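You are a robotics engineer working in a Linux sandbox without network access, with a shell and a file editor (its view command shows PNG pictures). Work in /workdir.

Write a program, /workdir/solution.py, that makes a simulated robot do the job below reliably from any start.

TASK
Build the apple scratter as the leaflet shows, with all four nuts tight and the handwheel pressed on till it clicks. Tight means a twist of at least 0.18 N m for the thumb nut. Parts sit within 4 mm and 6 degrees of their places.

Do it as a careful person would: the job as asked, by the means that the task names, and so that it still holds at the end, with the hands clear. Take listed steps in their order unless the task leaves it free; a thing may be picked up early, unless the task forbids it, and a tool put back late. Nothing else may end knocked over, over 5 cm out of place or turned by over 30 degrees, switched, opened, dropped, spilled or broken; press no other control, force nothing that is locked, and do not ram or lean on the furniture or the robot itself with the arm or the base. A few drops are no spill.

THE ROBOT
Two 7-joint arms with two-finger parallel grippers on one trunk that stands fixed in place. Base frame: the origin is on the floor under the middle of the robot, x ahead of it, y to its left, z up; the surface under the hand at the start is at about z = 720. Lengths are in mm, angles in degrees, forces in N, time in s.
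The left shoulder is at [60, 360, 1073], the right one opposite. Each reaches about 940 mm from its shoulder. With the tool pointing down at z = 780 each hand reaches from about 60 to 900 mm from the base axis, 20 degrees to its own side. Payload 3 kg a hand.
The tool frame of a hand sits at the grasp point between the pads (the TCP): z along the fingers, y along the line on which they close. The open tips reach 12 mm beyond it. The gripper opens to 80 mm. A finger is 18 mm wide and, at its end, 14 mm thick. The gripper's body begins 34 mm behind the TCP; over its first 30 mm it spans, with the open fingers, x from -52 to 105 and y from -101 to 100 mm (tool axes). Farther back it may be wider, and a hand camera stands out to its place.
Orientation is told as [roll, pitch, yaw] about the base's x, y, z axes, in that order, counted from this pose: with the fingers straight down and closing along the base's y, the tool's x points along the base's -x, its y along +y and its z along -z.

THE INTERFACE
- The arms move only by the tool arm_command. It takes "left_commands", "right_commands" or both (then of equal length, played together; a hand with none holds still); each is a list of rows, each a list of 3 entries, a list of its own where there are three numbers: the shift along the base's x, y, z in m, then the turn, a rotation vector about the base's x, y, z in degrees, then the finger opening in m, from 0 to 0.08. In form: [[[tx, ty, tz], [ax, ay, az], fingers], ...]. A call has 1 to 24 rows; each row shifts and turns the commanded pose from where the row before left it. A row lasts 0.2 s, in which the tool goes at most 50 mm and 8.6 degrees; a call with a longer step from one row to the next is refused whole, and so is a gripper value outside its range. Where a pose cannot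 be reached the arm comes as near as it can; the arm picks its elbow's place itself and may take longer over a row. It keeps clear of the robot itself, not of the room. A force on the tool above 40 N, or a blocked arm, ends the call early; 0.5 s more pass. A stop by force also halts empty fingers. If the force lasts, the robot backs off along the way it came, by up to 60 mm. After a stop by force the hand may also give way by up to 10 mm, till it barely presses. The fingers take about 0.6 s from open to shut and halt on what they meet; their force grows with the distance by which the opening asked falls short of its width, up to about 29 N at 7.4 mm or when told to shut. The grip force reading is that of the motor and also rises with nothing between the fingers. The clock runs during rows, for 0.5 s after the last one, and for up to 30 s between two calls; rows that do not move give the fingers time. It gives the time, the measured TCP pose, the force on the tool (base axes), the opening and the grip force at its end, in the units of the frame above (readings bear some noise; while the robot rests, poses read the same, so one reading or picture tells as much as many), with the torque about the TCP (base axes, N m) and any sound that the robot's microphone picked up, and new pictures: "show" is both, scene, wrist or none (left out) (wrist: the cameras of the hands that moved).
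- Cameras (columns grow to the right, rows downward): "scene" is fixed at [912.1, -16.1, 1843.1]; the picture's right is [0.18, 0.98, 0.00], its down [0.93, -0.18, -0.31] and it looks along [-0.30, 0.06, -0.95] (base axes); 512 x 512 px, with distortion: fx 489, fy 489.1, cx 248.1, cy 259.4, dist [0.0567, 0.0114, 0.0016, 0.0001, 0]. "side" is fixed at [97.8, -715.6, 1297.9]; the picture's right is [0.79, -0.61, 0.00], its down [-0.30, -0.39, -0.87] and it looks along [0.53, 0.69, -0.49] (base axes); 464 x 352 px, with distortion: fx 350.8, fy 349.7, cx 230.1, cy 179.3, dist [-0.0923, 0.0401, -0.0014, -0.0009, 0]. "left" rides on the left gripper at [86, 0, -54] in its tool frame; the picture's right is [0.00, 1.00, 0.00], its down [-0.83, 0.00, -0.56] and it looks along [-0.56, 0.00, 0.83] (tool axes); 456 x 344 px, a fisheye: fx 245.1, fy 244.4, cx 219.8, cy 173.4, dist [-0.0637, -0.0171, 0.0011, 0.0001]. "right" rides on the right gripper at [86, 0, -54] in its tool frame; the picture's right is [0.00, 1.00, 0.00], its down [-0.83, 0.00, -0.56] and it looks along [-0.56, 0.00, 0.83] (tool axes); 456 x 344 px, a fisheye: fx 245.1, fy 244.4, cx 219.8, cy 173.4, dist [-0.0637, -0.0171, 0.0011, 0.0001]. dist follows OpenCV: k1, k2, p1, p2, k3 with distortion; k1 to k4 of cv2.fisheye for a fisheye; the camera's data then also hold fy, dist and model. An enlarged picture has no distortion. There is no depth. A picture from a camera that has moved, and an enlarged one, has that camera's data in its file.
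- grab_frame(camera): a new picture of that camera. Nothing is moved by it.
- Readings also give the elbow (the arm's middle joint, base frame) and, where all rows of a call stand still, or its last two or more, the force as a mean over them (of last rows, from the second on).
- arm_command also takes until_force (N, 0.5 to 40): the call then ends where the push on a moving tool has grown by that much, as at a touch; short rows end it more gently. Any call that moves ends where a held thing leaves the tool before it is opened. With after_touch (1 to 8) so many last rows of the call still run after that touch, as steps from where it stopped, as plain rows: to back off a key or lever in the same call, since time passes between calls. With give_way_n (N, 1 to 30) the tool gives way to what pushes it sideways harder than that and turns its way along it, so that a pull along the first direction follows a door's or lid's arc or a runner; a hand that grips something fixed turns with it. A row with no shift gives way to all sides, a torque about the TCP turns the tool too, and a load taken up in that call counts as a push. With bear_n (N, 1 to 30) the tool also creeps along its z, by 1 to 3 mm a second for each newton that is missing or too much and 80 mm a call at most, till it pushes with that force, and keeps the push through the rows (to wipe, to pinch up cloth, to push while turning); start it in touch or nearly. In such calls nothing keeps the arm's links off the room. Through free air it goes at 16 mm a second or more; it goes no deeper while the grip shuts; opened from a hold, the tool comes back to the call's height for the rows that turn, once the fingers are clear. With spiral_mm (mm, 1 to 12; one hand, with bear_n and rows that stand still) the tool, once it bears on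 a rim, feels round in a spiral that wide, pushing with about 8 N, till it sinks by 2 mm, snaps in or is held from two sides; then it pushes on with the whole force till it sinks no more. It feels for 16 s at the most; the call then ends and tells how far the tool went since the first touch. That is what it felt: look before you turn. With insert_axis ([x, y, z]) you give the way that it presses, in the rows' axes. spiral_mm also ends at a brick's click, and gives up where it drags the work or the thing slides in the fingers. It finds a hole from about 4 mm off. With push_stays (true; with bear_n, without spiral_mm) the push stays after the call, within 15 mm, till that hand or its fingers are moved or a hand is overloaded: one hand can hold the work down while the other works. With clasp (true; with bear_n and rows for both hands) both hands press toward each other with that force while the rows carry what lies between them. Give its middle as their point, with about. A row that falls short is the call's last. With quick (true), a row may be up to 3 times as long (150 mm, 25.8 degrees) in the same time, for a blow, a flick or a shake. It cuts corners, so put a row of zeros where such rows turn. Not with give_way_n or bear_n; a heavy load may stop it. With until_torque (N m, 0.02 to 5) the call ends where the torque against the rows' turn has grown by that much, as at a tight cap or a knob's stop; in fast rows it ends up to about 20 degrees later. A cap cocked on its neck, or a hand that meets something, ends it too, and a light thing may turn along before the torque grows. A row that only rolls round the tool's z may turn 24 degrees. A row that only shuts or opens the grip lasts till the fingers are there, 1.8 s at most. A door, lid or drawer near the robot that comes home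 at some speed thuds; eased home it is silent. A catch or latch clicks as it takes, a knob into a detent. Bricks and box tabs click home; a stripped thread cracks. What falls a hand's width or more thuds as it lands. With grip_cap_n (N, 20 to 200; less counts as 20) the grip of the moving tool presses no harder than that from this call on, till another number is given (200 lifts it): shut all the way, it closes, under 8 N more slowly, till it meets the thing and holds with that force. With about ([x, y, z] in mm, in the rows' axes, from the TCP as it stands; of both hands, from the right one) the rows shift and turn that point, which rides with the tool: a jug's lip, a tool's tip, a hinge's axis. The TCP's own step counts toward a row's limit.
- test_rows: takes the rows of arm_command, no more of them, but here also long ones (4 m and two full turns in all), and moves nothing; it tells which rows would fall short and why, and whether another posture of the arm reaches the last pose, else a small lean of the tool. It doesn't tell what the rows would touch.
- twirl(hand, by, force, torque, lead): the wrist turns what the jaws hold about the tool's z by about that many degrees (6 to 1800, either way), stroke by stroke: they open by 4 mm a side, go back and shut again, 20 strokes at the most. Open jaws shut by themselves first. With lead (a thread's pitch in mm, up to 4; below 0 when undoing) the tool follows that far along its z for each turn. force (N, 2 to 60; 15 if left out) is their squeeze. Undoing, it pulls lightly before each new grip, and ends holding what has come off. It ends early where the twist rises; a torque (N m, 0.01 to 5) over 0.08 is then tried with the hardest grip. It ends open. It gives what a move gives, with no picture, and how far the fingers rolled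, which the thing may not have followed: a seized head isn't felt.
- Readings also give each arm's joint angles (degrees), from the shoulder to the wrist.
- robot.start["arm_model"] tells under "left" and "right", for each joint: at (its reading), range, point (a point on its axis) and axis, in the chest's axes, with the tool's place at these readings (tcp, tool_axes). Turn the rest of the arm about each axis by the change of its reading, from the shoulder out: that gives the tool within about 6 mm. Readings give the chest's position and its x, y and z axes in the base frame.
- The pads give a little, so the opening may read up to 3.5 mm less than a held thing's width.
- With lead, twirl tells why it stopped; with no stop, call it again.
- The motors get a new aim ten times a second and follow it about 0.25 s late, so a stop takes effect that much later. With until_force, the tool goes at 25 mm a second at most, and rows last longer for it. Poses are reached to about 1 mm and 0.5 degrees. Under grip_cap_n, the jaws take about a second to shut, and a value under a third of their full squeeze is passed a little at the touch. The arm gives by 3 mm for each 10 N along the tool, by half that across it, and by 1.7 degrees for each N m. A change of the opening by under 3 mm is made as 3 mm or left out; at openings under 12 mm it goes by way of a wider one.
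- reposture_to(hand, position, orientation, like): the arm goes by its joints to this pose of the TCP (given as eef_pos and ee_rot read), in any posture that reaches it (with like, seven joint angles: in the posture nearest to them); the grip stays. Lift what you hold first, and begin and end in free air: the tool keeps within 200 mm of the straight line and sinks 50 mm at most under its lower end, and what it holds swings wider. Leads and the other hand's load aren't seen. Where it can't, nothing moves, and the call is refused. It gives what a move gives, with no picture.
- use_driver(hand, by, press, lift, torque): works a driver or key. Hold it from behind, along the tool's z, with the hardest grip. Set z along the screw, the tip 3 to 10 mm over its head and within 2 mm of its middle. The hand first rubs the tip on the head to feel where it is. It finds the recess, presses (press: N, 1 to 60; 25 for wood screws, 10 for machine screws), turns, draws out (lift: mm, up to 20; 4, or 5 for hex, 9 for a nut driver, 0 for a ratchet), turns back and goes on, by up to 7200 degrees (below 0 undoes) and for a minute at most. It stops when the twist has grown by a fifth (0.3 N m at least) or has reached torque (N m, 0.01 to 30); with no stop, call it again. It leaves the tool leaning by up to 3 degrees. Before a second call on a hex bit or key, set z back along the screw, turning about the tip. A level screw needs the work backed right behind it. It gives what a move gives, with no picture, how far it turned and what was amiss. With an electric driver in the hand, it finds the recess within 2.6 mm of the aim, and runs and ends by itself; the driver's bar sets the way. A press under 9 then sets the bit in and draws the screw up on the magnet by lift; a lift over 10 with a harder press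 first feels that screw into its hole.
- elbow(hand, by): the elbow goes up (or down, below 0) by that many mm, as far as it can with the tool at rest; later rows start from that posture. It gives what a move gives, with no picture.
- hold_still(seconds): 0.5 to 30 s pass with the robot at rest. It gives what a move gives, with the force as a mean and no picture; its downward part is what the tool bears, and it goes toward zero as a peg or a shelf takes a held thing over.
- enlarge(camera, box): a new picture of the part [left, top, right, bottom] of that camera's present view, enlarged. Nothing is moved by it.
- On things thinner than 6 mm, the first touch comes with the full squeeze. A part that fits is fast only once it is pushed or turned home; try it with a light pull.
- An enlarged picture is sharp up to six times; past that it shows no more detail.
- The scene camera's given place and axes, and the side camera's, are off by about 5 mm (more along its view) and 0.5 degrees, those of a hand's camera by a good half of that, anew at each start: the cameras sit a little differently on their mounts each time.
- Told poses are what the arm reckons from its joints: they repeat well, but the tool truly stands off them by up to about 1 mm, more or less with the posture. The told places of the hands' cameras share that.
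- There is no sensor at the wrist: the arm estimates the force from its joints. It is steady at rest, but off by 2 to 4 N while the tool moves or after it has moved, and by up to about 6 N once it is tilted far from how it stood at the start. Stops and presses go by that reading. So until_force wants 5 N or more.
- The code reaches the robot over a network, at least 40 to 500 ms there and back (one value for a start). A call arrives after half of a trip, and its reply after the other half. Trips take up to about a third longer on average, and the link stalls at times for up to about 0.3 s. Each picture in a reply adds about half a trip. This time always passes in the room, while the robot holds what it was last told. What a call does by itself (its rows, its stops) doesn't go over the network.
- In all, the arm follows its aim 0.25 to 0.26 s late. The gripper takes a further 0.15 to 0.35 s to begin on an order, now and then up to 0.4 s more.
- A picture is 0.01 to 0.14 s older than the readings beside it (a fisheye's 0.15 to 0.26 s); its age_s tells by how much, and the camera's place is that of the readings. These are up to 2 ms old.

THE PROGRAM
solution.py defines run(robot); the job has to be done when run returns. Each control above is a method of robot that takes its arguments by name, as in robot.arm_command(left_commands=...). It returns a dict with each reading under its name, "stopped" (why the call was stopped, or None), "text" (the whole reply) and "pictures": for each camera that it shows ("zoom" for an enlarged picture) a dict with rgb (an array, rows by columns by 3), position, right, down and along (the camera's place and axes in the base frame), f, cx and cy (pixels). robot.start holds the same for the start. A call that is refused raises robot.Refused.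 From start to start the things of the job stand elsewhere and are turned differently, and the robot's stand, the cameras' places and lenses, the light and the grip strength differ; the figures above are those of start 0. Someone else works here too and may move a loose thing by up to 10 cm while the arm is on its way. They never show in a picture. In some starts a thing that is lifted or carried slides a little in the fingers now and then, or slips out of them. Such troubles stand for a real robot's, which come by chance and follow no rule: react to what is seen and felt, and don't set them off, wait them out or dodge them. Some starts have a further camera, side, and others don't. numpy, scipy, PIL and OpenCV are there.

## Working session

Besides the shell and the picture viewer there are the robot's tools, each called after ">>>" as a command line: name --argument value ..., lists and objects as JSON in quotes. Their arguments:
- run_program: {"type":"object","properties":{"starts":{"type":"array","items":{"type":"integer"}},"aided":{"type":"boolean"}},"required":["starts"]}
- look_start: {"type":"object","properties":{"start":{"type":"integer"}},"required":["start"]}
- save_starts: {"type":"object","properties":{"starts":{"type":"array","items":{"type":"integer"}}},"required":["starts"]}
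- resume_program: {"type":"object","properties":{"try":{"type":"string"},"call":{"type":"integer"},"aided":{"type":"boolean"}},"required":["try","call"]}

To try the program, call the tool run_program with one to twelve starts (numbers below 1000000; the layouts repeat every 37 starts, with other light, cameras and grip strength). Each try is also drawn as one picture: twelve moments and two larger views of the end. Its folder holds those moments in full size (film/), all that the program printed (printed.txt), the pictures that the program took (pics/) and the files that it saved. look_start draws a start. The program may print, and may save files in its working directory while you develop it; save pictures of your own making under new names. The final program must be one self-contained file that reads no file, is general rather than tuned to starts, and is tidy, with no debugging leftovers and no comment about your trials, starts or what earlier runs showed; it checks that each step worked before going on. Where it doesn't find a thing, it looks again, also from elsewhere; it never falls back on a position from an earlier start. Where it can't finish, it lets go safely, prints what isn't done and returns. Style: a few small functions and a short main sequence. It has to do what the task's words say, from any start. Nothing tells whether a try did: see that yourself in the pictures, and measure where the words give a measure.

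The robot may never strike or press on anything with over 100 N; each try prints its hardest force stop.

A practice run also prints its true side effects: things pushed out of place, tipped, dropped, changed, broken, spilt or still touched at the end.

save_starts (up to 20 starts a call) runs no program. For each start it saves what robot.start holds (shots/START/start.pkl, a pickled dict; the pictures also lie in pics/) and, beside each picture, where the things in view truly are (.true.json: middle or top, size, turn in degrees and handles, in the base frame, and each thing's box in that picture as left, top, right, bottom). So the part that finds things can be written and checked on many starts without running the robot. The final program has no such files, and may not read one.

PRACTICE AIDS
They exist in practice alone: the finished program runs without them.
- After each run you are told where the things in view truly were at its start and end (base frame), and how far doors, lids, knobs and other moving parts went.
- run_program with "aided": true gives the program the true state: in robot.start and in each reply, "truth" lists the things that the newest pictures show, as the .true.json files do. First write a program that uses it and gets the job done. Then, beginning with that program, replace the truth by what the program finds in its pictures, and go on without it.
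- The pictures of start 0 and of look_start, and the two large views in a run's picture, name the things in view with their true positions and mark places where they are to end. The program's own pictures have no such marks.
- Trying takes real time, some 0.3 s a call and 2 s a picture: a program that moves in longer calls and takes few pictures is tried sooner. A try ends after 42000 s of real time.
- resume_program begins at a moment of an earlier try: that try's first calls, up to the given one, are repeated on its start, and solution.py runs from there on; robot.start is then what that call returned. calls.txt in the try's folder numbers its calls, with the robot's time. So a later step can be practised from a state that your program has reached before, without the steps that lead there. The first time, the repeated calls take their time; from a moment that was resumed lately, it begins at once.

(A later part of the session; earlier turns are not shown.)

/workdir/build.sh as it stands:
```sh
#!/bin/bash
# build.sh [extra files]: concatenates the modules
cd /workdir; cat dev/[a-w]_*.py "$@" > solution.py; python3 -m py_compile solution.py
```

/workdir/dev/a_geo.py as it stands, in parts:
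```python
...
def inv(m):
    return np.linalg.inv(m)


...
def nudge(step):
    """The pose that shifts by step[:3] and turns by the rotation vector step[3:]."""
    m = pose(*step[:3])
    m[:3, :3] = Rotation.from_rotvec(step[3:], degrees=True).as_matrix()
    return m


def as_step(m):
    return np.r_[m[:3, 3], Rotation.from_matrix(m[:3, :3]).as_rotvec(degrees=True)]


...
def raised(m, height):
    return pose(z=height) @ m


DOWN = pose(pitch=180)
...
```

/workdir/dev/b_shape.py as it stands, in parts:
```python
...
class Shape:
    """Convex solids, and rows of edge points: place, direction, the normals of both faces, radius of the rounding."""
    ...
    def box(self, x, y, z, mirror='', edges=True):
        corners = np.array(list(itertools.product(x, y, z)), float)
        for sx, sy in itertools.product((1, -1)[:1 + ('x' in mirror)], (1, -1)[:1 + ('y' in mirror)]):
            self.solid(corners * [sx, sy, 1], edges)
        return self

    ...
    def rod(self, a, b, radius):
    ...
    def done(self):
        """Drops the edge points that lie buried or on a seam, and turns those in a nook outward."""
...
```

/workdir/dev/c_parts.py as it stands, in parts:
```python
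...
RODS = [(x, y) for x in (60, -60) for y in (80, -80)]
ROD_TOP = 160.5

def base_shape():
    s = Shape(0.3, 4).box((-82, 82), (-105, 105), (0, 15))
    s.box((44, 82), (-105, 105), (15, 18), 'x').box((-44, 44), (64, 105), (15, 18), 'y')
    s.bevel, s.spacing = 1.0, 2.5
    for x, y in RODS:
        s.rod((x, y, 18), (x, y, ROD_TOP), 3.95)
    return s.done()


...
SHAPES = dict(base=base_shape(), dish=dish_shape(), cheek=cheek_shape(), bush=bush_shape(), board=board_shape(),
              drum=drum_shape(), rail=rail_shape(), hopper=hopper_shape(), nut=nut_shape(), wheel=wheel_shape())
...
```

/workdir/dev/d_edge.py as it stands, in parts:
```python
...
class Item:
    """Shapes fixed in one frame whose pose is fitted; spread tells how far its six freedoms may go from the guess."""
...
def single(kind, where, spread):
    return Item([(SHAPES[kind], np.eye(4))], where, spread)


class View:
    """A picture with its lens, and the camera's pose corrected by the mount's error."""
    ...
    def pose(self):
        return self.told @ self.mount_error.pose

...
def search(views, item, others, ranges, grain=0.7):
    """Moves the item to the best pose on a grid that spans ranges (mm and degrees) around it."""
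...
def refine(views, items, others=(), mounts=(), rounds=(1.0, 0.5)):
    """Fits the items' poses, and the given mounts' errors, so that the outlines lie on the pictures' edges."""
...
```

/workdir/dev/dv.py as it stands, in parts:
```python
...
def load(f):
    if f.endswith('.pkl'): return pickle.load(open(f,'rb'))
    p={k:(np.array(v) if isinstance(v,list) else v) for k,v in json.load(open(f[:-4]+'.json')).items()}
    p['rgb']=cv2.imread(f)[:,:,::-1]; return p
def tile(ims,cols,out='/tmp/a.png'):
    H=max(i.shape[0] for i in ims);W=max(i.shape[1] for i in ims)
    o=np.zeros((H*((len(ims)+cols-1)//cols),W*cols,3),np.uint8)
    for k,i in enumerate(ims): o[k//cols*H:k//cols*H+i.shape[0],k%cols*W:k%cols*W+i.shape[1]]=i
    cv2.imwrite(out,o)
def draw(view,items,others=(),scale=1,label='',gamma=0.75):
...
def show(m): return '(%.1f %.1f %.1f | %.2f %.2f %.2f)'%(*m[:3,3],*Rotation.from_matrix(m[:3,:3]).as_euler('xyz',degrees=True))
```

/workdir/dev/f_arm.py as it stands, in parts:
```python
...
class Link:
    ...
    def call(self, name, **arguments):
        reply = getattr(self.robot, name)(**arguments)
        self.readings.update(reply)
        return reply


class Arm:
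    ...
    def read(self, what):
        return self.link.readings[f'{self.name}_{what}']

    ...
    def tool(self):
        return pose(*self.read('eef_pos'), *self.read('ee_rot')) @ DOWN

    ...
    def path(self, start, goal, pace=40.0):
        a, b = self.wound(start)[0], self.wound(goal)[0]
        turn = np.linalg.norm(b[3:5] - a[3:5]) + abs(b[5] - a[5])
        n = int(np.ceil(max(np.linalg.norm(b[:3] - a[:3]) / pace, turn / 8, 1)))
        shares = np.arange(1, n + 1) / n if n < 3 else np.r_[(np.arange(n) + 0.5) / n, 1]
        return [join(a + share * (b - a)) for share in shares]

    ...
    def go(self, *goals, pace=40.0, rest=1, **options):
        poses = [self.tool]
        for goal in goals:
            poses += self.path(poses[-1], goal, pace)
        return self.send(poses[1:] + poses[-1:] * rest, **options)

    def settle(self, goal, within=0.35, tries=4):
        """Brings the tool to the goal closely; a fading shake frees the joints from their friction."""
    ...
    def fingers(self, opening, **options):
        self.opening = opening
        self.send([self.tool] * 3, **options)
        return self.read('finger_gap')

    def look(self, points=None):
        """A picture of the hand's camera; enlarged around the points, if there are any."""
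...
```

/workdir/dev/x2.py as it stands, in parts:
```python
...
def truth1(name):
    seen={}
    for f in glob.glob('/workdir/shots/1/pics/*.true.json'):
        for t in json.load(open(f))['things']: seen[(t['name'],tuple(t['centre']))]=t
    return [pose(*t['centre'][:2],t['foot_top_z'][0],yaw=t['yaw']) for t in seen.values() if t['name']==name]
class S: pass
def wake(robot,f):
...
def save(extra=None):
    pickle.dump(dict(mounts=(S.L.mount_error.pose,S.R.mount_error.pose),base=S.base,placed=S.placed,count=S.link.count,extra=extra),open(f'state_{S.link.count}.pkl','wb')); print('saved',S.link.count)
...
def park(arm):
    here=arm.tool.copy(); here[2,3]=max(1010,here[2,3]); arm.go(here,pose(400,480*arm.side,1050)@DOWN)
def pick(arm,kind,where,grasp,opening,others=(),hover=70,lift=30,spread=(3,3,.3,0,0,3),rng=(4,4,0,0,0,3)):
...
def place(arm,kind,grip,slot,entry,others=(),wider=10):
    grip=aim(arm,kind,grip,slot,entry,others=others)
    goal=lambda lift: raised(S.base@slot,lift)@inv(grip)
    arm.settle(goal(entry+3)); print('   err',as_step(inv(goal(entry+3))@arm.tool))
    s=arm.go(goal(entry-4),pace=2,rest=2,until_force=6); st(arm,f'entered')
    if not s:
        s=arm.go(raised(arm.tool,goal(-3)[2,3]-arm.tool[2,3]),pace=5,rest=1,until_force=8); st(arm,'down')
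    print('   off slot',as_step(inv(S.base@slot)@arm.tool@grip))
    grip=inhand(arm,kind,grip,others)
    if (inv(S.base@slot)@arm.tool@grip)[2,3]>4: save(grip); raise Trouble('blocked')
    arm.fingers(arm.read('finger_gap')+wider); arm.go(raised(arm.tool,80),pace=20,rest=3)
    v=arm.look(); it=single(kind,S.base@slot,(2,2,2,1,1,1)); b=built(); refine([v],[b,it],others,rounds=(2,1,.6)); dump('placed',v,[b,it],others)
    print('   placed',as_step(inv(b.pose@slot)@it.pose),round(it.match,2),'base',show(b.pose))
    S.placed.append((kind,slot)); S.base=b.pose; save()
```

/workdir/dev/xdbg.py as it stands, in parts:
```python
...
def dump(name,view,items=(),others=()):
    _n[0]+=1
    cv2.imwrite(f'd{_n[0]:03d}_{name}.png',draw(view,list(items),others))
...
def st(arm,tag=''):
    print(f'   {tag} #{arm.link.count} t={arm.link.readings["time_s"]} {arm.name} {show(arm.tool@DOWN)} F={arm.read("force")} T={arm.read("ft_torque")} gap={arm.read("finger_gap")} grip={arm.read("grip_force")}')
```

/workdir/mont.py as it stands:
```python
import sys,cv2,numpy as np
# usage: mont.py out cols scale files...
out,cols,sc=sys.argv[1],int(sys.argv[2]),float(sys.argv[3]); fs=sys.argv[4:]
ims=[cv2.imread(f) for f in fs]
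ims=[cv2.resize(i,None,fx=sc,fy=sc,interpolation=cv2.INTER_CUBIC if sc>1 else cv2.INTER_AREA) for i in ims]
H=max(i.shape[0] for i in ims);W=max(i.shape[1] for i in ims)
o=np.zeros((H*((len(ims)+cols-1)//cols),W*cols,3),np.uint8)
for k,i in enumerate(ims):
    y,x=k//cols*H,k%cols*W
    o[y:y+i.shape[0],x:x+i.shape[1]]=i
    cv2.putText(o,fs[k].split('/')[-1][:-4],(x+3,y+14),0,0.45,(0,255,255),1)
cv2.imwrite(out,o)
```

>>> resume_program --try "007_start1" --call 107 --aided true

```text
start 1: the program ran to its end; ended at 388 s after 103 calls; force stops 0; side effects: sc drum is still touched; picture: runs/008_start1/film.png
truly, at the start (base frame, mm): scratter base middle [550.0, 1.0, 801.0], turned -78.0 degrees; pulp dish middle [655.0, 433.0, 735.0], turned -121.0 degrees; oak cheek middle [555.0, 154.0, 770.0], turned -93.0 degrees; top rail middle [546.0, -150.0, 731.0], turned -90.0 degrees; bronze bush middle [355.0, -71.0, 733.0], turned -122.0 degrees; oak cheek middle [575.0, 206.0, 770.0], turned 92.0 degrees; top rail middle [628.0, -227.0, 731.0], turned -94.0 degrees; bronze bush middle [486.0, -286.0, 733.0], turned -120.0 degrees; breast board middle [550.0, 300.0, 768.0], turned 0.0 degrees; breast board middle [550.0, 260.0, 768.0], turned 0.0 degrees; studded drum middle [741.0, 209.0, 758.0], turned 180.0 degrees; green hopper middle [525.0, -425.0, 751.0], turned 89.0 degrees; thumb nut middle [721.0, -57.0, 731.0], turned -161.0 degrees; thumb nut middle [849.0, 239.0, 731.0], turned -64.0 degrees; thumb nut middle [589.0, -292.0, 731.0], turned -79.0 degrees; thumb nut middle [794.0, -46.0, 731.0], turned -93.0 degrees
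truly, at the end (base frame, mm): scratter base middle [550.0, 1.0, 801.0], turned -78.0 degrees; pulp dish middle [550.0, 1.0, 750.0], turned -78.0 degrees; oak cheek middle [563.0, -58.0, 790.0], turned -78.0 degrees; top rail middle [546.0, -150.0, 731.0], turned -90.0 degrees; bronze bush middle [562.0, -57.0, 827.0], turned -78.0 degrees; oak cheek middle [537.0, 59.0, 790.0], turned 102.0 degrees; top rail middle [628.0, -227.0, 731.0], turned -94.0 degrees; bronze bush middle [537.0, 59.0, 827.0], turned -78.0 degrees; breast board middle [513.0, -7.0, 820.0], turned -77.0 degrees; breast board middle [587.0, 9.0, 820.0], turned -78.0 degrees; studded drum middle [741.0, 208.0, 777.0], turned -150.0 degrees; green hopper middle [525.0, -425.0, 751.0], turned 89.0 degrees; thumb nut middle [721.0, -57.0, 731.0], turned -161.0 degrees; thumb nut middle [849.0, 239.0, 731.0], turned -64.0 degrees; thumb nut middle [589.0, -292.0, 731.0], turned -79.0 degrees; thumb nut middle [794.0, -46.0, 731.0], turned -93.0 degrees
 -0.03] 0.88
   err [ 0.25  0.19  0.02 -0.01  0.06 -0.17]
   entered #175 t=324.6 left (587.4 8.6 905.6 | 0.00 -0.30 -77.60) F=[0.1, 1.3, 0.5] T=[0.17, -0.06, -0.15] gap=8.0 grip=35.8
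   down #176 t=328.0 left (587.1 7.9 850.3 | 0.10 -0.30 -77.70) F=[-0.2, 1.2, 4.1] T=[0.02, -0.03, -0.13] gap=8.0 grip=36.0
   off slot [ 0.54 -0.09 -0.72  0.01  0.06  0.07]
   in hand moved [ 0.2   0.46 -0.64 -0.06  0.08  0.02] 0.61 0.43
   placed [-0.19 -0.2  -0.91 -0.03 -0.19  0.05] 0.89 base (550.6 0.8 719.4 | 0.20 0.12 -77.93)
saved 180
board seen (551.3 300.3 728.0 | 0.06 -0.00 -0.31) 0.84 0.35
   at grasp #183 t=340.4 left (551.4 300.3 797.4 | 0.30 -0.00 -0.20) F=[0.3, 0.3, -0.2] T=[0.16, 0.11, -0.17] gap=22.0 grip=0.1
   closed #184 t=342.0 left (551.4 300.3 797.5 | 0.30 -0.00 -0.20) F=[0.1, 0.1, 0.1] T=[0.18, 0.12, -0.16] gap=8.0 grip=35.6
   in hand moved [-0.2   0.13  0.71 -0.11 -0.21  0.27] 0.95 0.44
   lifted #186 t=344.2 left (551.2 300.5 827.6 | 0.30 -0.00 -0.20) F=[1.1, 0.6, -0.6] T=[0.03, 0.02, -0.33] gap=8.0 grip=35.9
   in hand moved [ 0.07 -0.37  0.45 -0.21  0.57 -0.09] 0.96 0.43
   base (551.3 0.4 719.6 | 0.21 0.12 -77.84) 0.74 held moved [ 0.28  0.74  0.2   0.02 -0.09  0.1 ] 0.79
   base (550.9 0.4 719.4 | 0.21 0.13 -77.86) 0.74 held moved [ 0.04 -0.06  0.23  0.02  0.09 -0.23] 0.86
   err [ 0.23  0.09 -0.28 -0.03  0.04 -0.2 ]
   entered #197 t=365.2 left (513.6 -8.2 904.0 | 0.20 -0.20 -77.50) F=[0.4, 1.0, 0.3] T=[0.03, 0.23, -0.04] gap=8.0 grip=36.3
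   [198] arm_command stopped=stopped in row 14 (left hand): the force on the tool changed by as muc {}
   down #198 t=368.8 left (513.8 -8.3 849.5 | 0.10 -0.20 -77.50) F=[-1.6, 1.0, 2.1] T=[-0.1, 0.02, -0.2] gap=8.0 grip=36.2
   off slot [ 0.06  0.64 -0.32 -0.08  0.04  0.2 ]
   in hand moved [ 0.53 -0.13 -0.37 -0.04 -0.27  0.07] 0.61 0.43
   placed [-0.08  0.32 -0.38 -0.03 -0.23  0.17] 0.92 base (551.0 0.5 719.1 | 0.22 0.12 -77.87)
saved 202
drum seen (742.1 225.2 757.8 | -0.00 -0.15 -90.43) 0.61 0.43
   at grasp #206 t=383.7 left (741.1 125.3 758.5 | -0.00 0.10 89.80) F=[0.2, 1.3, 1.1] T=[0.07, 0.12, -0.2] gap=30.0 grip=0.0
   closed #207 t=385.3 left (741.1 125.3 758.5 | 0.00 0.10 89.90) F=[0.1, 1.2, 1.1] T=[0.07, 0.12, -0.21] gap=9.6 grip=36.5
   in hand moved [ 0.23 -0.01  0.76 -0.   -0.01 -0.03] 0.71 0.07
   lifted #209 t=387.4 left (741.1 124.9 788.0 | 0.30 -0.00 89.80) F=[0.7, 0.7, -2.8] T=[-0.23, 0.04, -0.34] gap=9.6 grip=36.2
   in hand moved [-0.52 -0.14 -1.32  0.   -0.17  0.02] 0.32 0.09
saved 210
```

```bash
cd /workdir; head -52 runs/008_start1/printed.txt | cut -c1-170; ls runs/008_start1; python3 mont.py /tmp/a.png 4 0.8 runs/008_start1/d00{1,2,5,6,7}*.png runs/008_start1/d0{19,20,21,29,30,31}*.png
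```

```text
bush seen (354.2 -71.3 719.7 | -0.00 0.00 -122.02) 0.87 0.37
   at grasp #112 t=209.3 right (354.6 -71.3 742.9 | -0.10 -0.10 -32.00) F=[0.4, -1.6, 1.8] T=[0.2, 0.15, 0.03] gap=42.0 grip=0.1
   closed #113 t=210.8 right (354.6 -71.3 742.8 | -0.20 -0.10 -32.00) F=[0.3, -1.4, 1.6] T=[0.17, 0.17, 0.02] gap=25.8 grip=36.2
   in hand moved [-0.44 -1.49  0.83 -0.17 -0.06 -0.04] 0.89 0.31
   lifted #115 t=213.1 right (354.3 -71.4 772.6 | -0.10 -0.10 -32.00) F=[0.1, -0.1, -1.2] T=[0.03, 0.07, 0.01] gap=25.8 grip=36.1
   in hand moved [-0.69  0.13  0.2  -0.11 -0.27  0.11] 0.9 0.3
   base (549.5 -0.8 720.4 | -0.02 0.06 -78.07) 0.71 held moved [ 0.59 -0.05  0.45 -0.    0.33  0.01] 0.76
   base (549.4 -0.5 720.6 | -0.01 0.07 -78.01) 0.72 held moved [ 0.22  0.01 -0.09 -0.    0.37 -0.  ] 0.76
   err [-0.06 -0.47 -0.22  0.08 -0.04  0.19]
   entered #126 t=234.1 right (561.4 -57.5 859.0 | -0.50 -0.50 11.90) F=[-0.1, -2.6, -1.6] T=[0.19, 0.13, 0.0] gap=25.8 grip=35.8
   [127] arm_command stopped=stopped in row 8 (right hand): the force on the tool changed by as muc {}
   down #127 t=236.3 right (561.7 -57.0 837.0 | -0.40 -0.50 11.90) F=[0.1, -2.2, 1.6] T=[0.21, 0.1, 0.05] gap=25.8 grip=36.6
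   off slot [-0.74  0.22  0.02  0.04  0.02 -0.19]
   in hand moved [-0.05  0.16 -0.13 -0.05 -0.62  0.01] 0.69 0.28
   placed [-0.81  0.36  0.63  0.4   0.29  0.05] 0.79 base (549.6 -0.4 720.1 | -0.00 0.06 -77.96)
saved 131
bush seen (485.0 -286.7 719.8 | -0.00 0.00 -119.94) 0.89 0.36
   at grasp #134 t=247.6 right (485.5 -286.6 742.7 | -0.00 0.10 -30.00) F=[0.1, -1.6, 1.6] T=[0.25, 0.09, 0.05] gap=41.8 grip=0.0
   closed #135 t=249.2 right (485.4 -286.8 742.7 | -0.00 0.10 -30.00) F=[-0.2, -1.7, 1.4] T=[0.22, 0.07, 0.07] gap=25.8 grip=36.2
   in hand moved [-0.57 -1.43  0.7  -0.19  0.09 -0.07] 0.89 0.31
   lifted #137 t=251.3 right (485.0 -286.4 772.5 | -0.00 0.10 -30.00) F=[0.1, -0.5, -1.2] T=[0.12, 0.12, -0.05] gap=25.8 grip=35.9
   in hand moved [-0.02 -0.08  0.26 -0.16 -0.03  0.01] 0.89 0.31
   base (549.6 -0.9 719.7 | 0.01 0.07 -77.90) 0.72 held moved [0.28 0.03 0.41 0.   0.38 0.01] 0.74
   base (549.6 -1.0 719.5 | 0.01 0.07 -77.86) 0.72 held moved [ 0.18 -0.02  0.23 -0.    0.3   0.01] 0.75
   err [ 0.26 -0.34 -0.09  0.02  0.05  0.04]
   entered #152 t=281.8 right (536.7 58.8 857.9 | -0.20 -0.60 12.00) F=[0.6, -1.7, 0.0] T=[0.25, -0.02, 0.14] gap=25.8 grip=36.1
   [153] arm_command stopped=stopped in row 7 (right hand): the force on the tool changed by as muc {}
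   down #153 t=284.4 right (536.9 59.5 836.6 | -0.30 -0.60 12.00) F=[0.7, -0.1, -0.3] T=[-0.02, 0.03, 0.15] gap=25.8 grip=35.9
   off slot [-0.4   0.08  0.49 -0.05 -0.02 -0.04]
   in hand moved [ 0.15  0.35 -0.71 -0.05 -0.32  0.08] 0.69 0.3
   placed [-0.22  0.19  1.81 -0.22 -0.01 -0.31] 0.77 base (549.4 -0.9 719.1 | 0.03 0.08 -77.92)
saved 157
board seen (550.8 260.6 727.9 | 0.07 0.00 -0.33) 0.87 0.35
   at grasp #163 t=304.2 left (551.0 260.7 798.0 | 0.20 -0.10 -0.30) F=[1.2, -0.6, 0.4] T=[0.17, 0.15, -0.21] gap=22.0 grip=0.0
   closed #164 t=305.8 left (551.1 260.4 798.0 | 0.00 -0.10 -0.10) F=[0.5, -1.2, 0.8] T=[0.08, 0.05, -0.16] gap=8.0 grip=36.3
   in hand moved [-1.1  -0.01  1.4  -0.    0.09  0.01] 0.94 0.43
   lifted #166 t=307.9 left (551.0 260.7 827.8 | 0.20 -0.10 -0.30) F=[1.3, -0.2, -1.8] T=[0.21, 0.13, -0.4] gap=8.0 grip=36.1
   in hand moved [ 0.02 -0.17  0.05  0.03  0.26 -0.01] 0.96 0.43
   base (550.5 0.6 719.4 | 0.09 0.09 -77.90) 0.78 held moved [ 0.48  0.22  0.43 -0.    0.01 -0.08] 0.86
   base (550.5 0.8 719.4 | 0.14 0.10 -77.89) 0.77 held moved [ 0.15  0.15  0.07 -0.   -0.01 -0.03] 0.88
   err [ 0.25  0.19  0.02 -0.01  0.06 -0.17]
   entered #175 t=324.6 left (587.4 8.6 905.6 | 0.00 -0.30 -77.60) F=[0.1, 1.3, 0.5] T=[0.17, -0.06, -0.15] gap=8.0 grip=35.8
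   down #176 t=328.0 left (587.1 7.9 850.3 | 0.10 -0.30 -77.70) F=[-0.2, 1.2, 4.1] T=[0.02, -0.03, -0.13] gap=8.0 grip=36.0
   off slot [ 0.54 -0.09 -0.72  0.01  0.06  0.07]
   in hand moved [ 0.2   0.46 -0.64 -0.06  0.08  0.02] 0.61 0.43
   placed [-0.19 -0.2  -0.91 -0.03 -0.19  0.05] 0.89 base (550.6 0.8 719.4 | 0.20 0.12 -77.93)
saved 180
board seen (551.3 300.3 728.0 | 0.06 -0.00 -0.31) 0.84 0.35
   at grasp #183 t=340.4 left (551.4 300.3 797.4 | 0.30 -0.00 -0.20) F=[0.3, 0.3, -0.2] T=[0.16, 0.11, -0.17] gap=22.0 grip=0.1
   closed #184 t=342.0 left (551.4 300.3 797.5 | 0.30 -0.00 -0.20) F=[0.1, 0.1, 0.1] T=[0.18, 0.12, -0.16] gap=8.0 grip=35.6
   in hand moved [-0.2   0.13  0.71 -0.11 -0.21  0.27] 0.95 0.44
   lifted #186 t=344.2 left (551.2 300.5 827.6 | 0.30 -0.00 -0.20) F=[1.1, 0.6, -0.6] T=[0.03, 0.02, -0.33] gap=8.0 grip=35.9
calls.txt
d001_bush.png
d002_held.png
d003_held.png
d004_aim.png
d005_aim.png
d006_held.png
d007_placed.png
d008_bush.png
d009_held.png
d010_held.png
d011_aim.png
d012_aim.png
d013_held.png
d014_placed.png
d015_board.png
d016_held.png
d017_held.png
d018_aim.png
d019_aim.png
d020_held.png
d021_placed.png
d022_board.png
d023_held.png
d024_held.png
d025_aim.png
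d026_aim.png
d027_held.png
d028_placed.png
d029_drum.png
d030_held.png
d031_held.png
film
film.png
pics
printed.txt
solution.py
state_131.pkl
state_157.pkl
state_180.pkl
state_202.pkl
state_210.pkl
```

View /tmp/a.png

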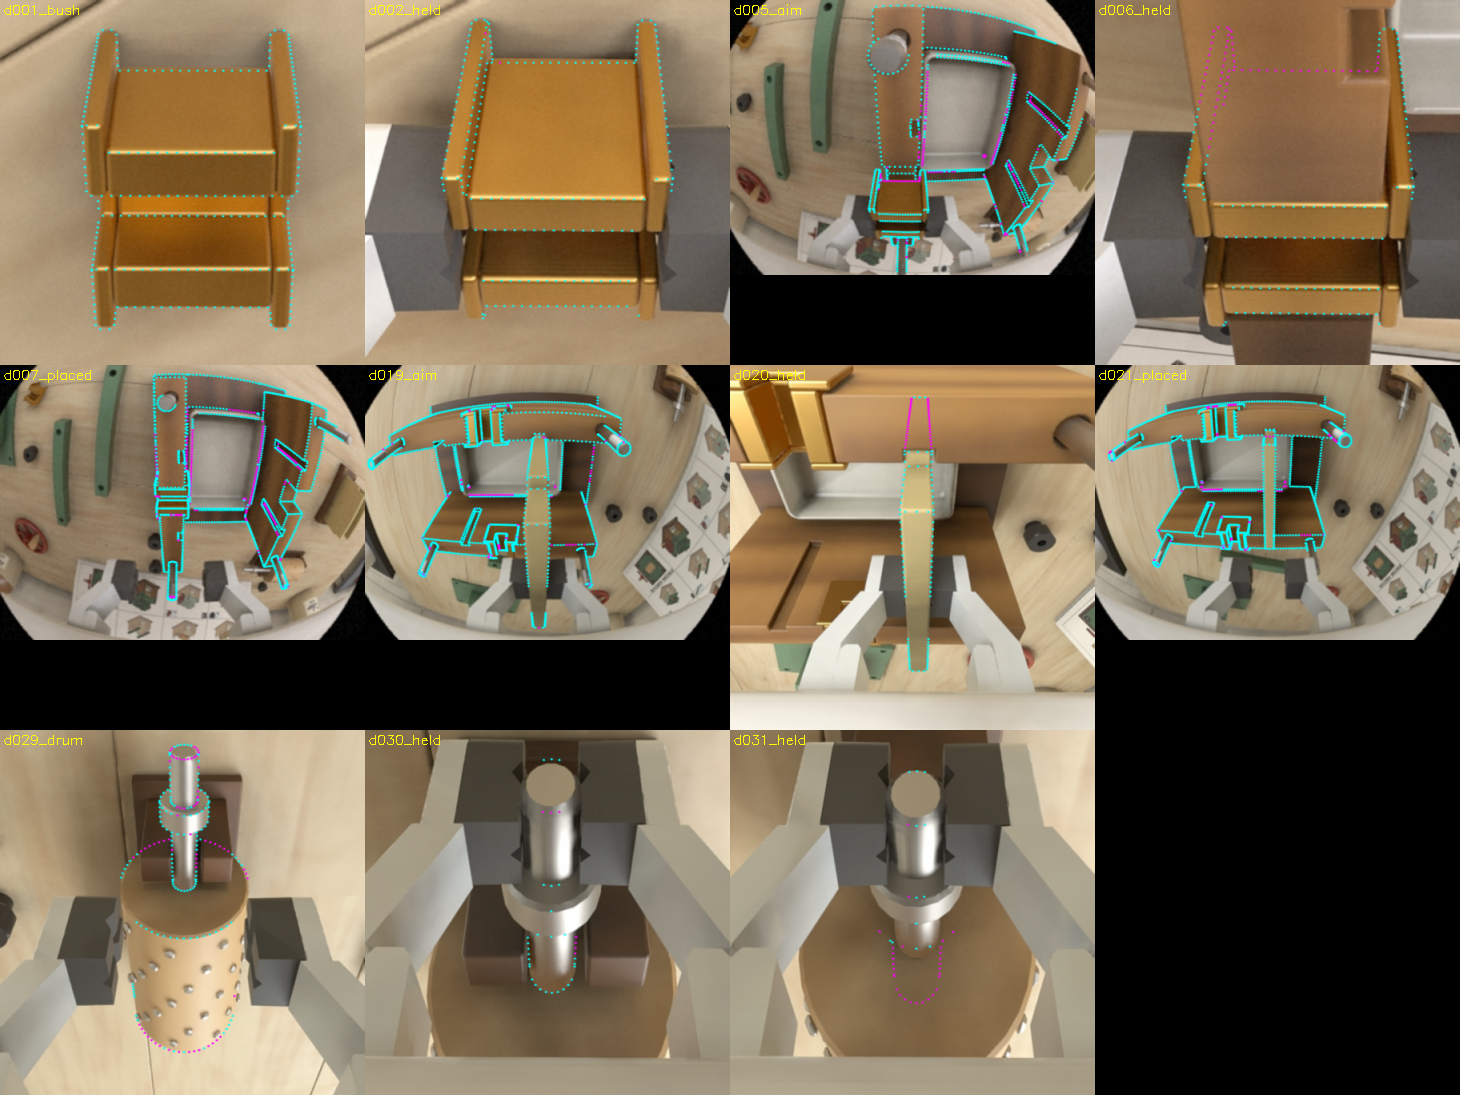

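View /workdir/runs/008_start1/film.png

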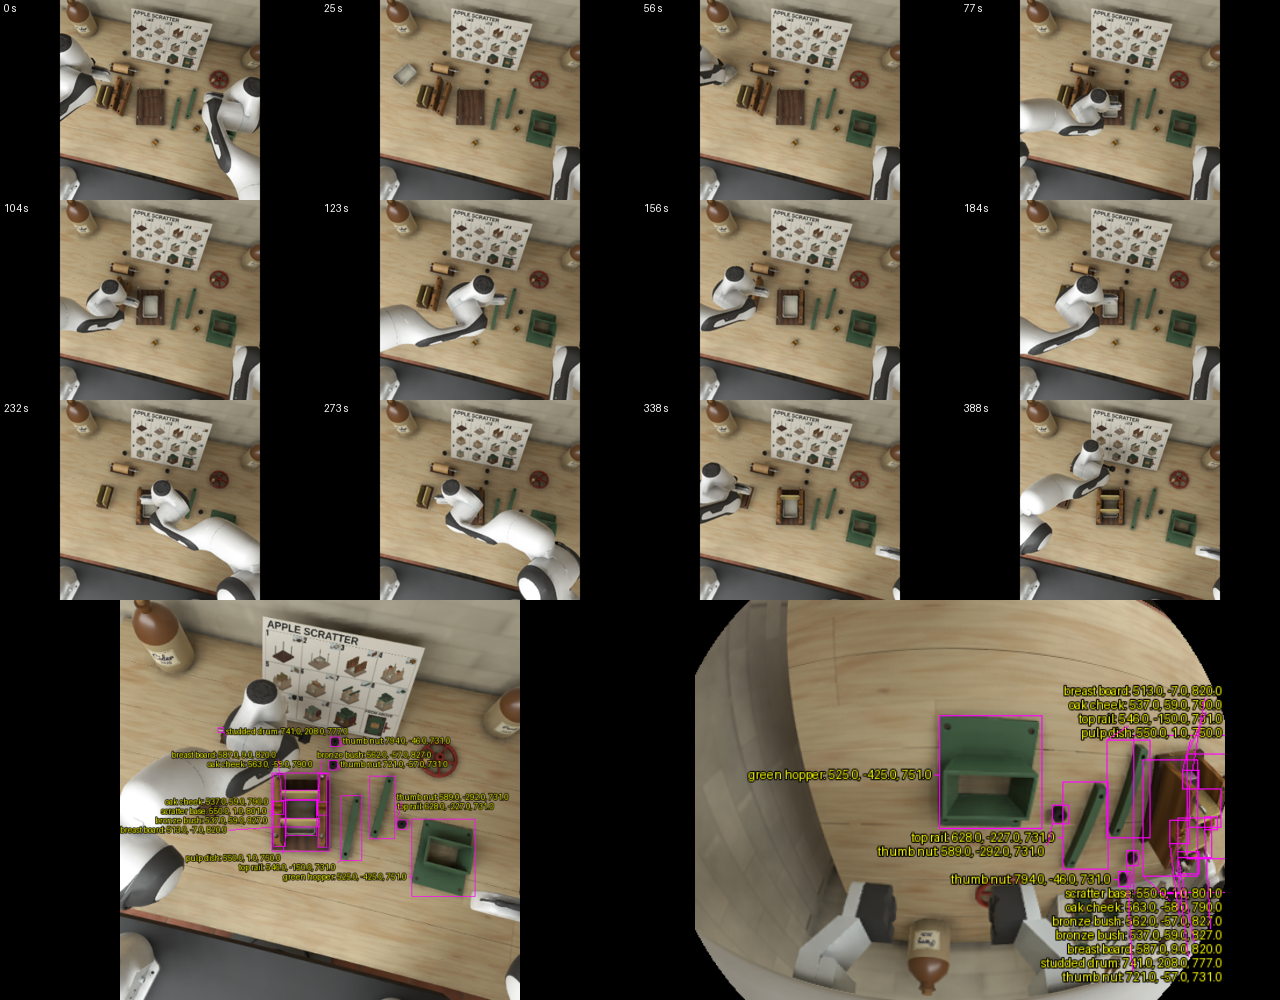

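```bash
cd /workdir && ls runs/007_start1/pics | head -24; cat runs/007_start1/pics/$(ls runs/007_start1/pics | grep json | sed -n 9p) | head -c 700; cat > /tmp/t1.py <<'E'
exec(open('/workdir/dev/dv.py').read())
fs=sorted(glob.glob('/workdir/runs/007_start1/pics/*.png'))
R=[f for f in fs if 'right' in f and not os.path.basename(f).startswith('000')][:4]; L=[f for f in fs if 'left' in f and not os.path.basename(f).startswith('000')][:4]
print(R,L)
others=[(SHAPES['cheek'],pose(555,154,720,yaw=-93)),(SHAPES['cheek'],pose(575,206,720,yaw=92))]
def mk(z0,top,pocket,rodtop,bev):
    s = Shape(bev, 4).box((-82, 82), (-105, 105), (z0, pocket))
    s.box((44, 82), (-105, 105), (pocket, top), 'x').box((-44, 44), (64, 105), (pocket, top), 'y')
    s.bevel, s.spacing = 1.0, 2.5
    for x, y in RODS: s.rod((x, y, top), (x, y, rodtop), 3.95)
    return s.done()
for par in [(0,18,15,160.5,.3),(0,20,15,161,.3),(0,20,15,161,1),(0,20,16,161,1),(0,19,15,161,.5),(0,20,15,161,2)]:
  for files in (R,L):
    m=Item([],np.eye(4),(3,3,3,.4,.4,.4)); vs=[View(load(f),m,80) for f in files]
    it=Item([(mk(*par),np.eye(4))],pose(550,1,720,yaw=-78),(3,3,0,0,0,3))
    refine(vs,[it],others,[m],rounds=(5,4,3,2,1.5,1,.7))
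    print(par,as_step(m.pose),show(it.pose),round(it.match,3))
E
python3 /tmp/t1.py
```

```text
000_left.json
000_left.png
000_right.json
000_right.png
000_scene.json
000_scene.png
000_side.json
000_side.png
004_right.json
004_right.png
006_right.json
006_right.png
010_right.json
010_right.png
012_right.json
012_right.png
016_left.json
016_left.png
019_left.json
019_left.png
023_left.json
023_left.png
025_left.json
025_left.png
{"position": [464.5, 0.3, 1064.4], "right": [0.0007, 1.0, 0.0011], "down": [0.8268, -0.0013, 0.5625], "along": [0.5625, 0.0006, -0.8268], "f": 245.1, "cx": 219.8, "cy": 173.4, "fy": 244.4, "dist": [-0.0637, -0.0171, 0.0011, 0.0001], "model": "fisheye", "age_s": 0.197}['/workdir/runs/007_start1/pics/004_right.png', '/workdir/runs/007_start1/pics/006_right.png', '/workdir/runs/007_start1/pics/010_right.png', '/workdir/runs/007_start1/pics/012_right.png'] ['/workdir/runs/007_start1/pics/016_left.png', '/workdir/runs/007_start1/pics/019_left.png', '/workdir/runs/007_start1/pics/023_left.png', '/workdir/runs/007_start1/pics/025_left.png']
(0, 18, 15, 160.5, 0.3) [ 2.92 -1.63  4.55 -0.06  0.11 -0.06] (549.7 -0.4 720.0 | -0.00 0.00 -77.90) 0.722
(0, 18, 15, 160.5, 0.3) [ 1.2  -0.64  2.16 -0.08  0.01 -0.04] (551.2 1.2 720.0 | 0.00 0.00 -78.06) 0.738
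(0, 20, 15, 161, 0.3) [ 2.91 -1.51  2.93 -0.25  0.11 -0.06] (549.8 -0.4 720.0 | 0.00 0.00 -77.89) 0.716
(0, 20, 15, 161, 0.3) [ 1.19 -0.51  0.62 -0.27  0.02 -0.04] (551.3 1.1 720.0 | 0.00 0.00 -78.06) 0.736
(0, 20, 15, 161, 1) [ 2.89 -1.55  3.19 -0.23  0.11 -0.06] (549.8 -0.4 720.0 | 0.00 0.00 -77.89) 0.72
(0, 20, 15, 161, 1) [ 1.18 -0.58  0.88 -0.25  0.02 -0.03] (551.2 1.1 720.0 | 0.00 0.00 -78.06) 0.738
(0, 20, 16, 161, 1) [ 2.91 -1.38  3.43 -0.16  0.11 -0.06] (549.7 -0.4 720.0 | -0.00 0.00 -77.90) 0.724
(0, 20, 16, 161, 1) [ 1.18 -0.41  1.04 -0.18  0.02 -0.04] (551.2 1.2 720.0 | 0.00 0.00 -78.06) 0.739
(0, 19, 15, 161, 0.5) [ 2.92 -1.38  3.82 -0.11  0.1  -0.06] (549.7 -0.4 720.0 | -0.00 0.00 -77.90) 0.719
(0, 19, 15, 161, 0.5) [ 1.17 -0.44  1.47 -0.13  0.02 -0.04] (551.2 1.2 720.0 | 0.00 0.00 -78.06) 0.736
(0, 20, 15, 161, 2) [ 2.85 -1.57  3.57 -0.19  0.11 -0.05] (549.7 -0.4 720.0 | 0.00 0.00 -77.91) 0.723
(0, 20, 15, 161, 2) [ 1.15 -0.65  1.24 -0.22  0.02 -0.03] (551.2 1.1 720.0 | 0.00 0.00 -78.07) 0.737
```

```bash
cd /workdir && python3 - <<'E'
s=open('dev/c_parts.py').read()
s=s.replace("ROD_TOP = 160.5","ROD_TOP = 161.0").replace("s = Shape(0.3, 4).box((-82, 82)","s = Shape(0.8, 4).box((-82, 82)").replace("(15, 18)","(15, 20)").replace("s.rod((x, y, 18)","s.rod((x, y, 20)")
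open('dev/c_parts.py','w').write(s)
E
cat > /tmp/t2.py <<'E'
exec(open('/workdir/dev/dv.py').read())
m=Item([],np.eye(4),(3,3,3,.4,.4,.4))
vs=[View(load(f'/workdir/runs/004_start1/base_{k}.pkl'),m,80) for k in range(4)]
others=[(SHAPES['cheek'],pose(555,154,720,yaw=-93)),(SHAPES['cheek'],pose(575,206,720,yaw=92))]
it=single('base',pose(550,1,720,yaw=-78),(3,3,0,0,0,3))
refine(vs,[it],others,[m],rounds=(5,4,3,2,1.5,1,.7)); print(as_step(m.pose),show(it.pose),it.match)
tile([draw(v,[it],others,scale=1.5) for v in vs],2)
for n in (202,):
    d=pickle.load(open(f'/workdir/runs/008_start1/state_{n}.pkl','rb'))
    d['mounts']=(nudge(np.array([1.18,-.58,.88,-.25,.02,-.03])),nudge(np.array([2.89,-1.55,3.19,-.23,.11,-.06])))
    d['base']=pose(551.1,1,720,yaw=-78)
    d['placed']=[('dish',pose(z=15)),('cheek',pose(60,0,20)),('cheek',pose(-60,0,20,yaw=180)),('bush',pose(60,0,94)),('bush',pose(-60,0,94)),('board',pose(0,38,60)),('board',pose(0,-38,60))]
    pickle.dump(d,open(f'/workdir/runs/008_start1/state_{n}b.pkl','wb'))
E
python3 /tmp/t2.py
```

```text
[ 3.18 -0.57  2.72  0.03  0.04 -0.22] (549.7 -0.2 720.0 | 0.00 0.00 -77.76) 0.7404666275856226
```

View /tmp/a.png

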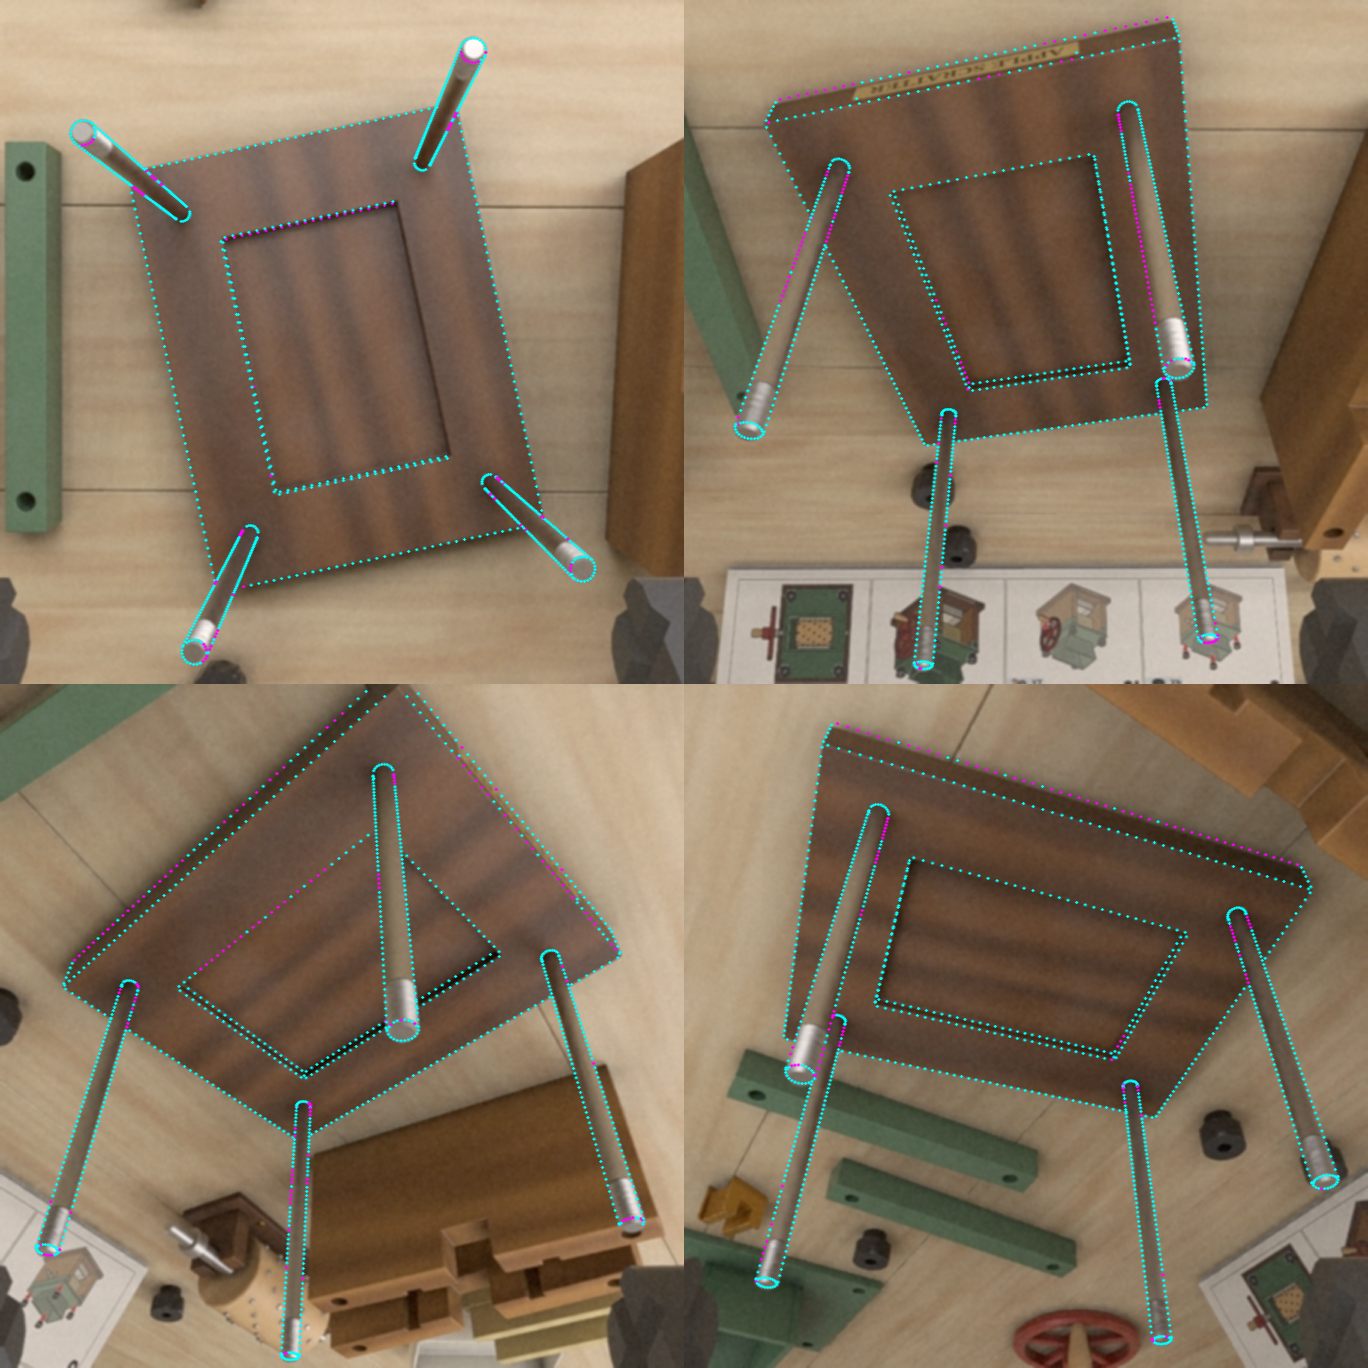

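```bash
cd /workdir && sed -i 's/box((-82, 82), (-105, 105), (0, 15))/box((-82, 82), (-105, 105), (2, 15))/' dev/c_parts.py && cat > dev/x2a.py <<'E'
def drum_inhand(arm,grip,others=()):
    v=arm.look()
    it=Item([(SHAPES['drum'],grip)],arm.tool,(1.5,.7,1.5,.2,6,.7)); search([v],it,others,np.array([1,0,1,0,6,0])); it.guess=it.pose.copy(); refine([v],[it],others,rounds=(1.5,1,.5))
    g=inv(arm.tool)@it.pose@grip
    print('   drum in hand moved',as_step(inv(arm.tool)@it.pose),round(it.match,2),round(it.seen,2),show(arm.tool@g)); dump('held',v,[it],others)
    return g
def run(robot):
    L,R=wake(robot,'/workdir/runs/008_start1/state_202b.pkl')
    arm=L; where=pose(741,225.5,758,yaw=-90); arm.opening=30
    grasp=pose(103,0,0)@DOWN
    top=(where@grasp).copy(); top[2,3]=1010
    here=arm.tool.copy(); here[2,3]=1010
    arm.go(here,top,raised(where@grasp,90),rest=3)
    it=single('drum',where,(3,3,.5,0,.3,1))
    v=arm.look(); search([v],it,[],np.array([4,4,0,0,0,1])); it.guess=it.pose.copy(); refine([v],[it]); dump('drum',v,[it]); print(show(it.pose),it.match)
    arm.go(raised(it.pose@grasp,25),it.pose@grasp,pace=20,rest=2); arm.settle(it.pose@grasp,.6)
    arm.fingers(14); st(arm,'narrow')
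    arm.go(it.pose@pose(97.7,0,0)@DOWN,pace=2,rest=2); st(arm,'butted')
    arm.fingers(0); st(arm,'closed')
    grip=drum_inhand(arm,inv(arm.tool)@it.pose)
    arm.go(raised(arm.tool,30),pace=10,rest=3); st(arm,'lifted')
    grip=drum_inhand(arm,grip)
    arm.go(raised(arm.tool,100),pace=20,rest=3); grip=drum_inhand(arm,grip)
    S.link.call('hold_still',seconds=3); grip=drum_inhand(arm,grip); save(grip)
    place(L,'drum',grip,pose(0,0,113),36)
    park(L)
    r=truth1('top rail')
    g=pick(R,'rail',r[0],pose(0,-55,15,yaw=-90)@DOWN,36)
    place(R,'rail',g,pose(-60,0,120),41)
    g=pick(R,'rail',r[1],pose(0,-55,15,yaw=90)@DOWN,36)
    place(R,'rail',g,pose(60,0,120),41)
    h=truth1('green hopper')[0]
    g=pick(R,'hopper',h,pose(0,0,50)@DOWN,80)
    place(R,'hopper',g,pose(0,0,142,yaw=180),19,wider=4)
E
sed -i "s/arm.fingers(arm.read('finger_gap')+wider)/arm.fingers(min(80,arm.read('finger_gap')+wider))/" dev/x2.py
./build.sh dev/xdbg.py dev/x2.py dev/x2a.py
```

```text
(no output)
```

>>> resume_program --try "008_start1" --call 202

```text
start 1: the program ran to its end; ended at 580 s after 114 calls; force stops 6, the hardest at 56 N; side effects: none; picture: runs/009_start1/film.png
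truly, at the start (base frame, mm): scratter base middle [550.0, 1.0, 801.0], turned -78.0 degrees; pulp dish middle [655.0, 433.0, 735.0], turned -121.0 degrees; oak cheek middle [555.0, 154.0, 770.0], turned -93.0 degrees; top rail middle [546.0, -150.0, 731.0], turned -90.0 degrees; bronze bush middle [355.0, -71.0, 733.0], turned -122.0 degrees; oak cheek middle [575.0, 206.0, 770.0], turned 92.0 degrees; top rail middle [628.0, -227.0, 731.0], turned -94.0 degrees; bronze bush middle [486.0, -286.0, 733.0], turned -120.0 degrees; breast board middle [550.0, 300.0, 768.0], turned 0.0 degrees; breast board middle [550.0, 260.0, 768.0], turned 0.0 degrees; studded drum middle [741.0, 209.0, 758.0], turned 180.0 degrees; green hopper middle [525.0, -425.0, 751.0], turned 89.0 degrees; thumb nut middle [721.0, -57.0, 731.0], turned -161.0 degrees; thumb nut middle [849.0, 239.0, 731.0], turned -64.0 degrees; thumb nut middle [589.0, -292.0, 731.0], turned -79.0 degrees; thumb nut middle [794.0, -46.0, 731.0], turned -93.0 degrees
truly, at the end (base frame, mm): scratter base middle [550.0, 1.0, 801.0], turned -78.0 degrees; oak cheek middle [563.0, -58.0, 790.0], turned -78.0 degrees; top rail middle [546.0, -150.0, 731.0], turned -90.0 degrees; bronze bush middle [563.0, -58.0, 827.0], turned -78.0 degrees; oak cheek middle [537.0, 59.0, 790.0], turned 102.0 degrees; top rail middle [562.0, -57.0, 851.0], turned -78.0 degrees; bronze bush middle [538.0, 59.0, 827.0], turned -78.0 degrees; breast board middle [513.0, -7.0, 820.0], turned -77.0 degrees; breast board middle [587.0, 9.0, 820.0], turned -78.0 degrees; studded drum middle [554.0, -16.0, 833.0], turned -168.0 degrees; green hopper middle [550.0, 2.0, 892.0], turned 102.0 degrees; thumb nut middle [721.0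, -57.0, 731.0], turned -161.0 degrees; thumb nut middle [849.0, 239.0, 731.0], turned -64.0 degrees; thumb nut middle [589.0, -292.0, 731.0], turned -79.0 degrees; thumb nut middle [794.0, -46.0, 731.0], turned -93.0 degrees; red handwheel middle [814.0, -365.0, 746.0], turned 122.0 degrees
.7 -425.6 769.9 | 0.00 -0.30 88.50) F=[2.6, 0.5, 0.3] T=[-0.03, 0.13, 0.21] gap=80.0 grip=0.2
   [295] arm_command stopped=None {'stops so far': '6, the hardest at 56 N'}
   closed #295 t=543.9 right (524.1 -425.8 769.9 | 0.00 -0.30 88.60) F=[1.4, 0.2, 4.1] T=[-0.28, 0.52, 0.31] gap=78.0 grip=36.3
   in hand moved [ 1.1   0.86 -0.48  0.1  -0.42  0.11] 0.76 0.48
   [297] arm_command stopped=None {'stops so far': '6, the hardest at 56 N'}
   lifted #297 t=546.1 right (523.9 -426.0 799.9 | 0.20 -0.20 88.50) F=[1.7, -0.7, -2.0] T=[0.18, 0.26, 0.04] gap=78.0 grip=35.9
   in hand moved [-0.24  0.03  0.3   0.07 -0.15 -0.25] 0.78 0.48
   [299] arm_command stopped=None {'stops so far': '6, the hardest at 56 N'}
   [300] arm_command stopped=None {'stops so far': '6, the hardest at 56 N'}
   [301] arm_command stopped=None {'stops so far': '6, the hardest at 56 N'}
   [302] arm_command stopped=None {'stops so far': '6, the hardest at 56 N'}
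   [303] arm_command stopped=None {'stops so far': '6, the hardest at 56 N'}
   base (550.2 0.2 719.9 | 0.13 0.03 -77.87) 0.73 held moved [-0.45  0.06 -0.16  0.01  0.29  0.08] 0.72
   [305] arm_command stopped=None {'stops so far': '6, the hardest at 56 N'}
   base (550.0 0.3 720.0 | 0.12 0.01 -77.84) 0.72 held moved [0.06 0.09 0.18 0.   0.18 0.05] 0.72
   [307] arm_command stopped=None {'stops so far': '6, the hardest at 56 N'}
   [308] arm_command stopped=None {'stops so far': '6, the hardest at 56 N'}
   [309] arm_command stopped=None {'stops so far': '6, the hardest at 56 N'}
   [310] arm_command stopped=None {'stops so far': '6, the hardest at 56 N'}
   err [-0.44  0.23 -0.04  0.25 -0.09 -0.14]
   [311] arm_command stopped=None {'stops so far': '6, the hardest at 56 N'}
   entered #311 t=573.8 right (550.7 0.8 926.6 | 0.20 -0.30 102.40) F=[-0.2, 0.1, -0.7] T=[0.14, 0.02, 0.15] gap=78.0 grip=36.1
   [312] arm_command stopped=stopped in row 6 (right hand): the force on the tool changed by as muc {'stops so far': '6, the hardest at 56 N'}
   down #312 t=575.9 right (550.4 1.5 911.5 | -0.00 -0.10 102.30) F=[1.9, -0.7, -0.9] T=[0.12, 0.22, 0.04] gap=78.0 grip=36.3
   off slot [ 0.6  -0.08 -0.06 -0.06  0.11 -0.06]
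   in hand moved [ 0.26  0.15 -0.13  0.04 -0.08  0.09] 0.71 0.48
   [314] arm_command stopped=None {'stops so far': '6, the hardest at 56 N'}
   [315] arm_command stopped=None {'stops so far': '6, the hardest at 56 N'}
   placed [ 0.38  0.32 -0.57  0.07  0.47  0.33] 0.74 base (550.5 0.0 719.6 | 0.11 0.02 -77.98)
saved 316
```

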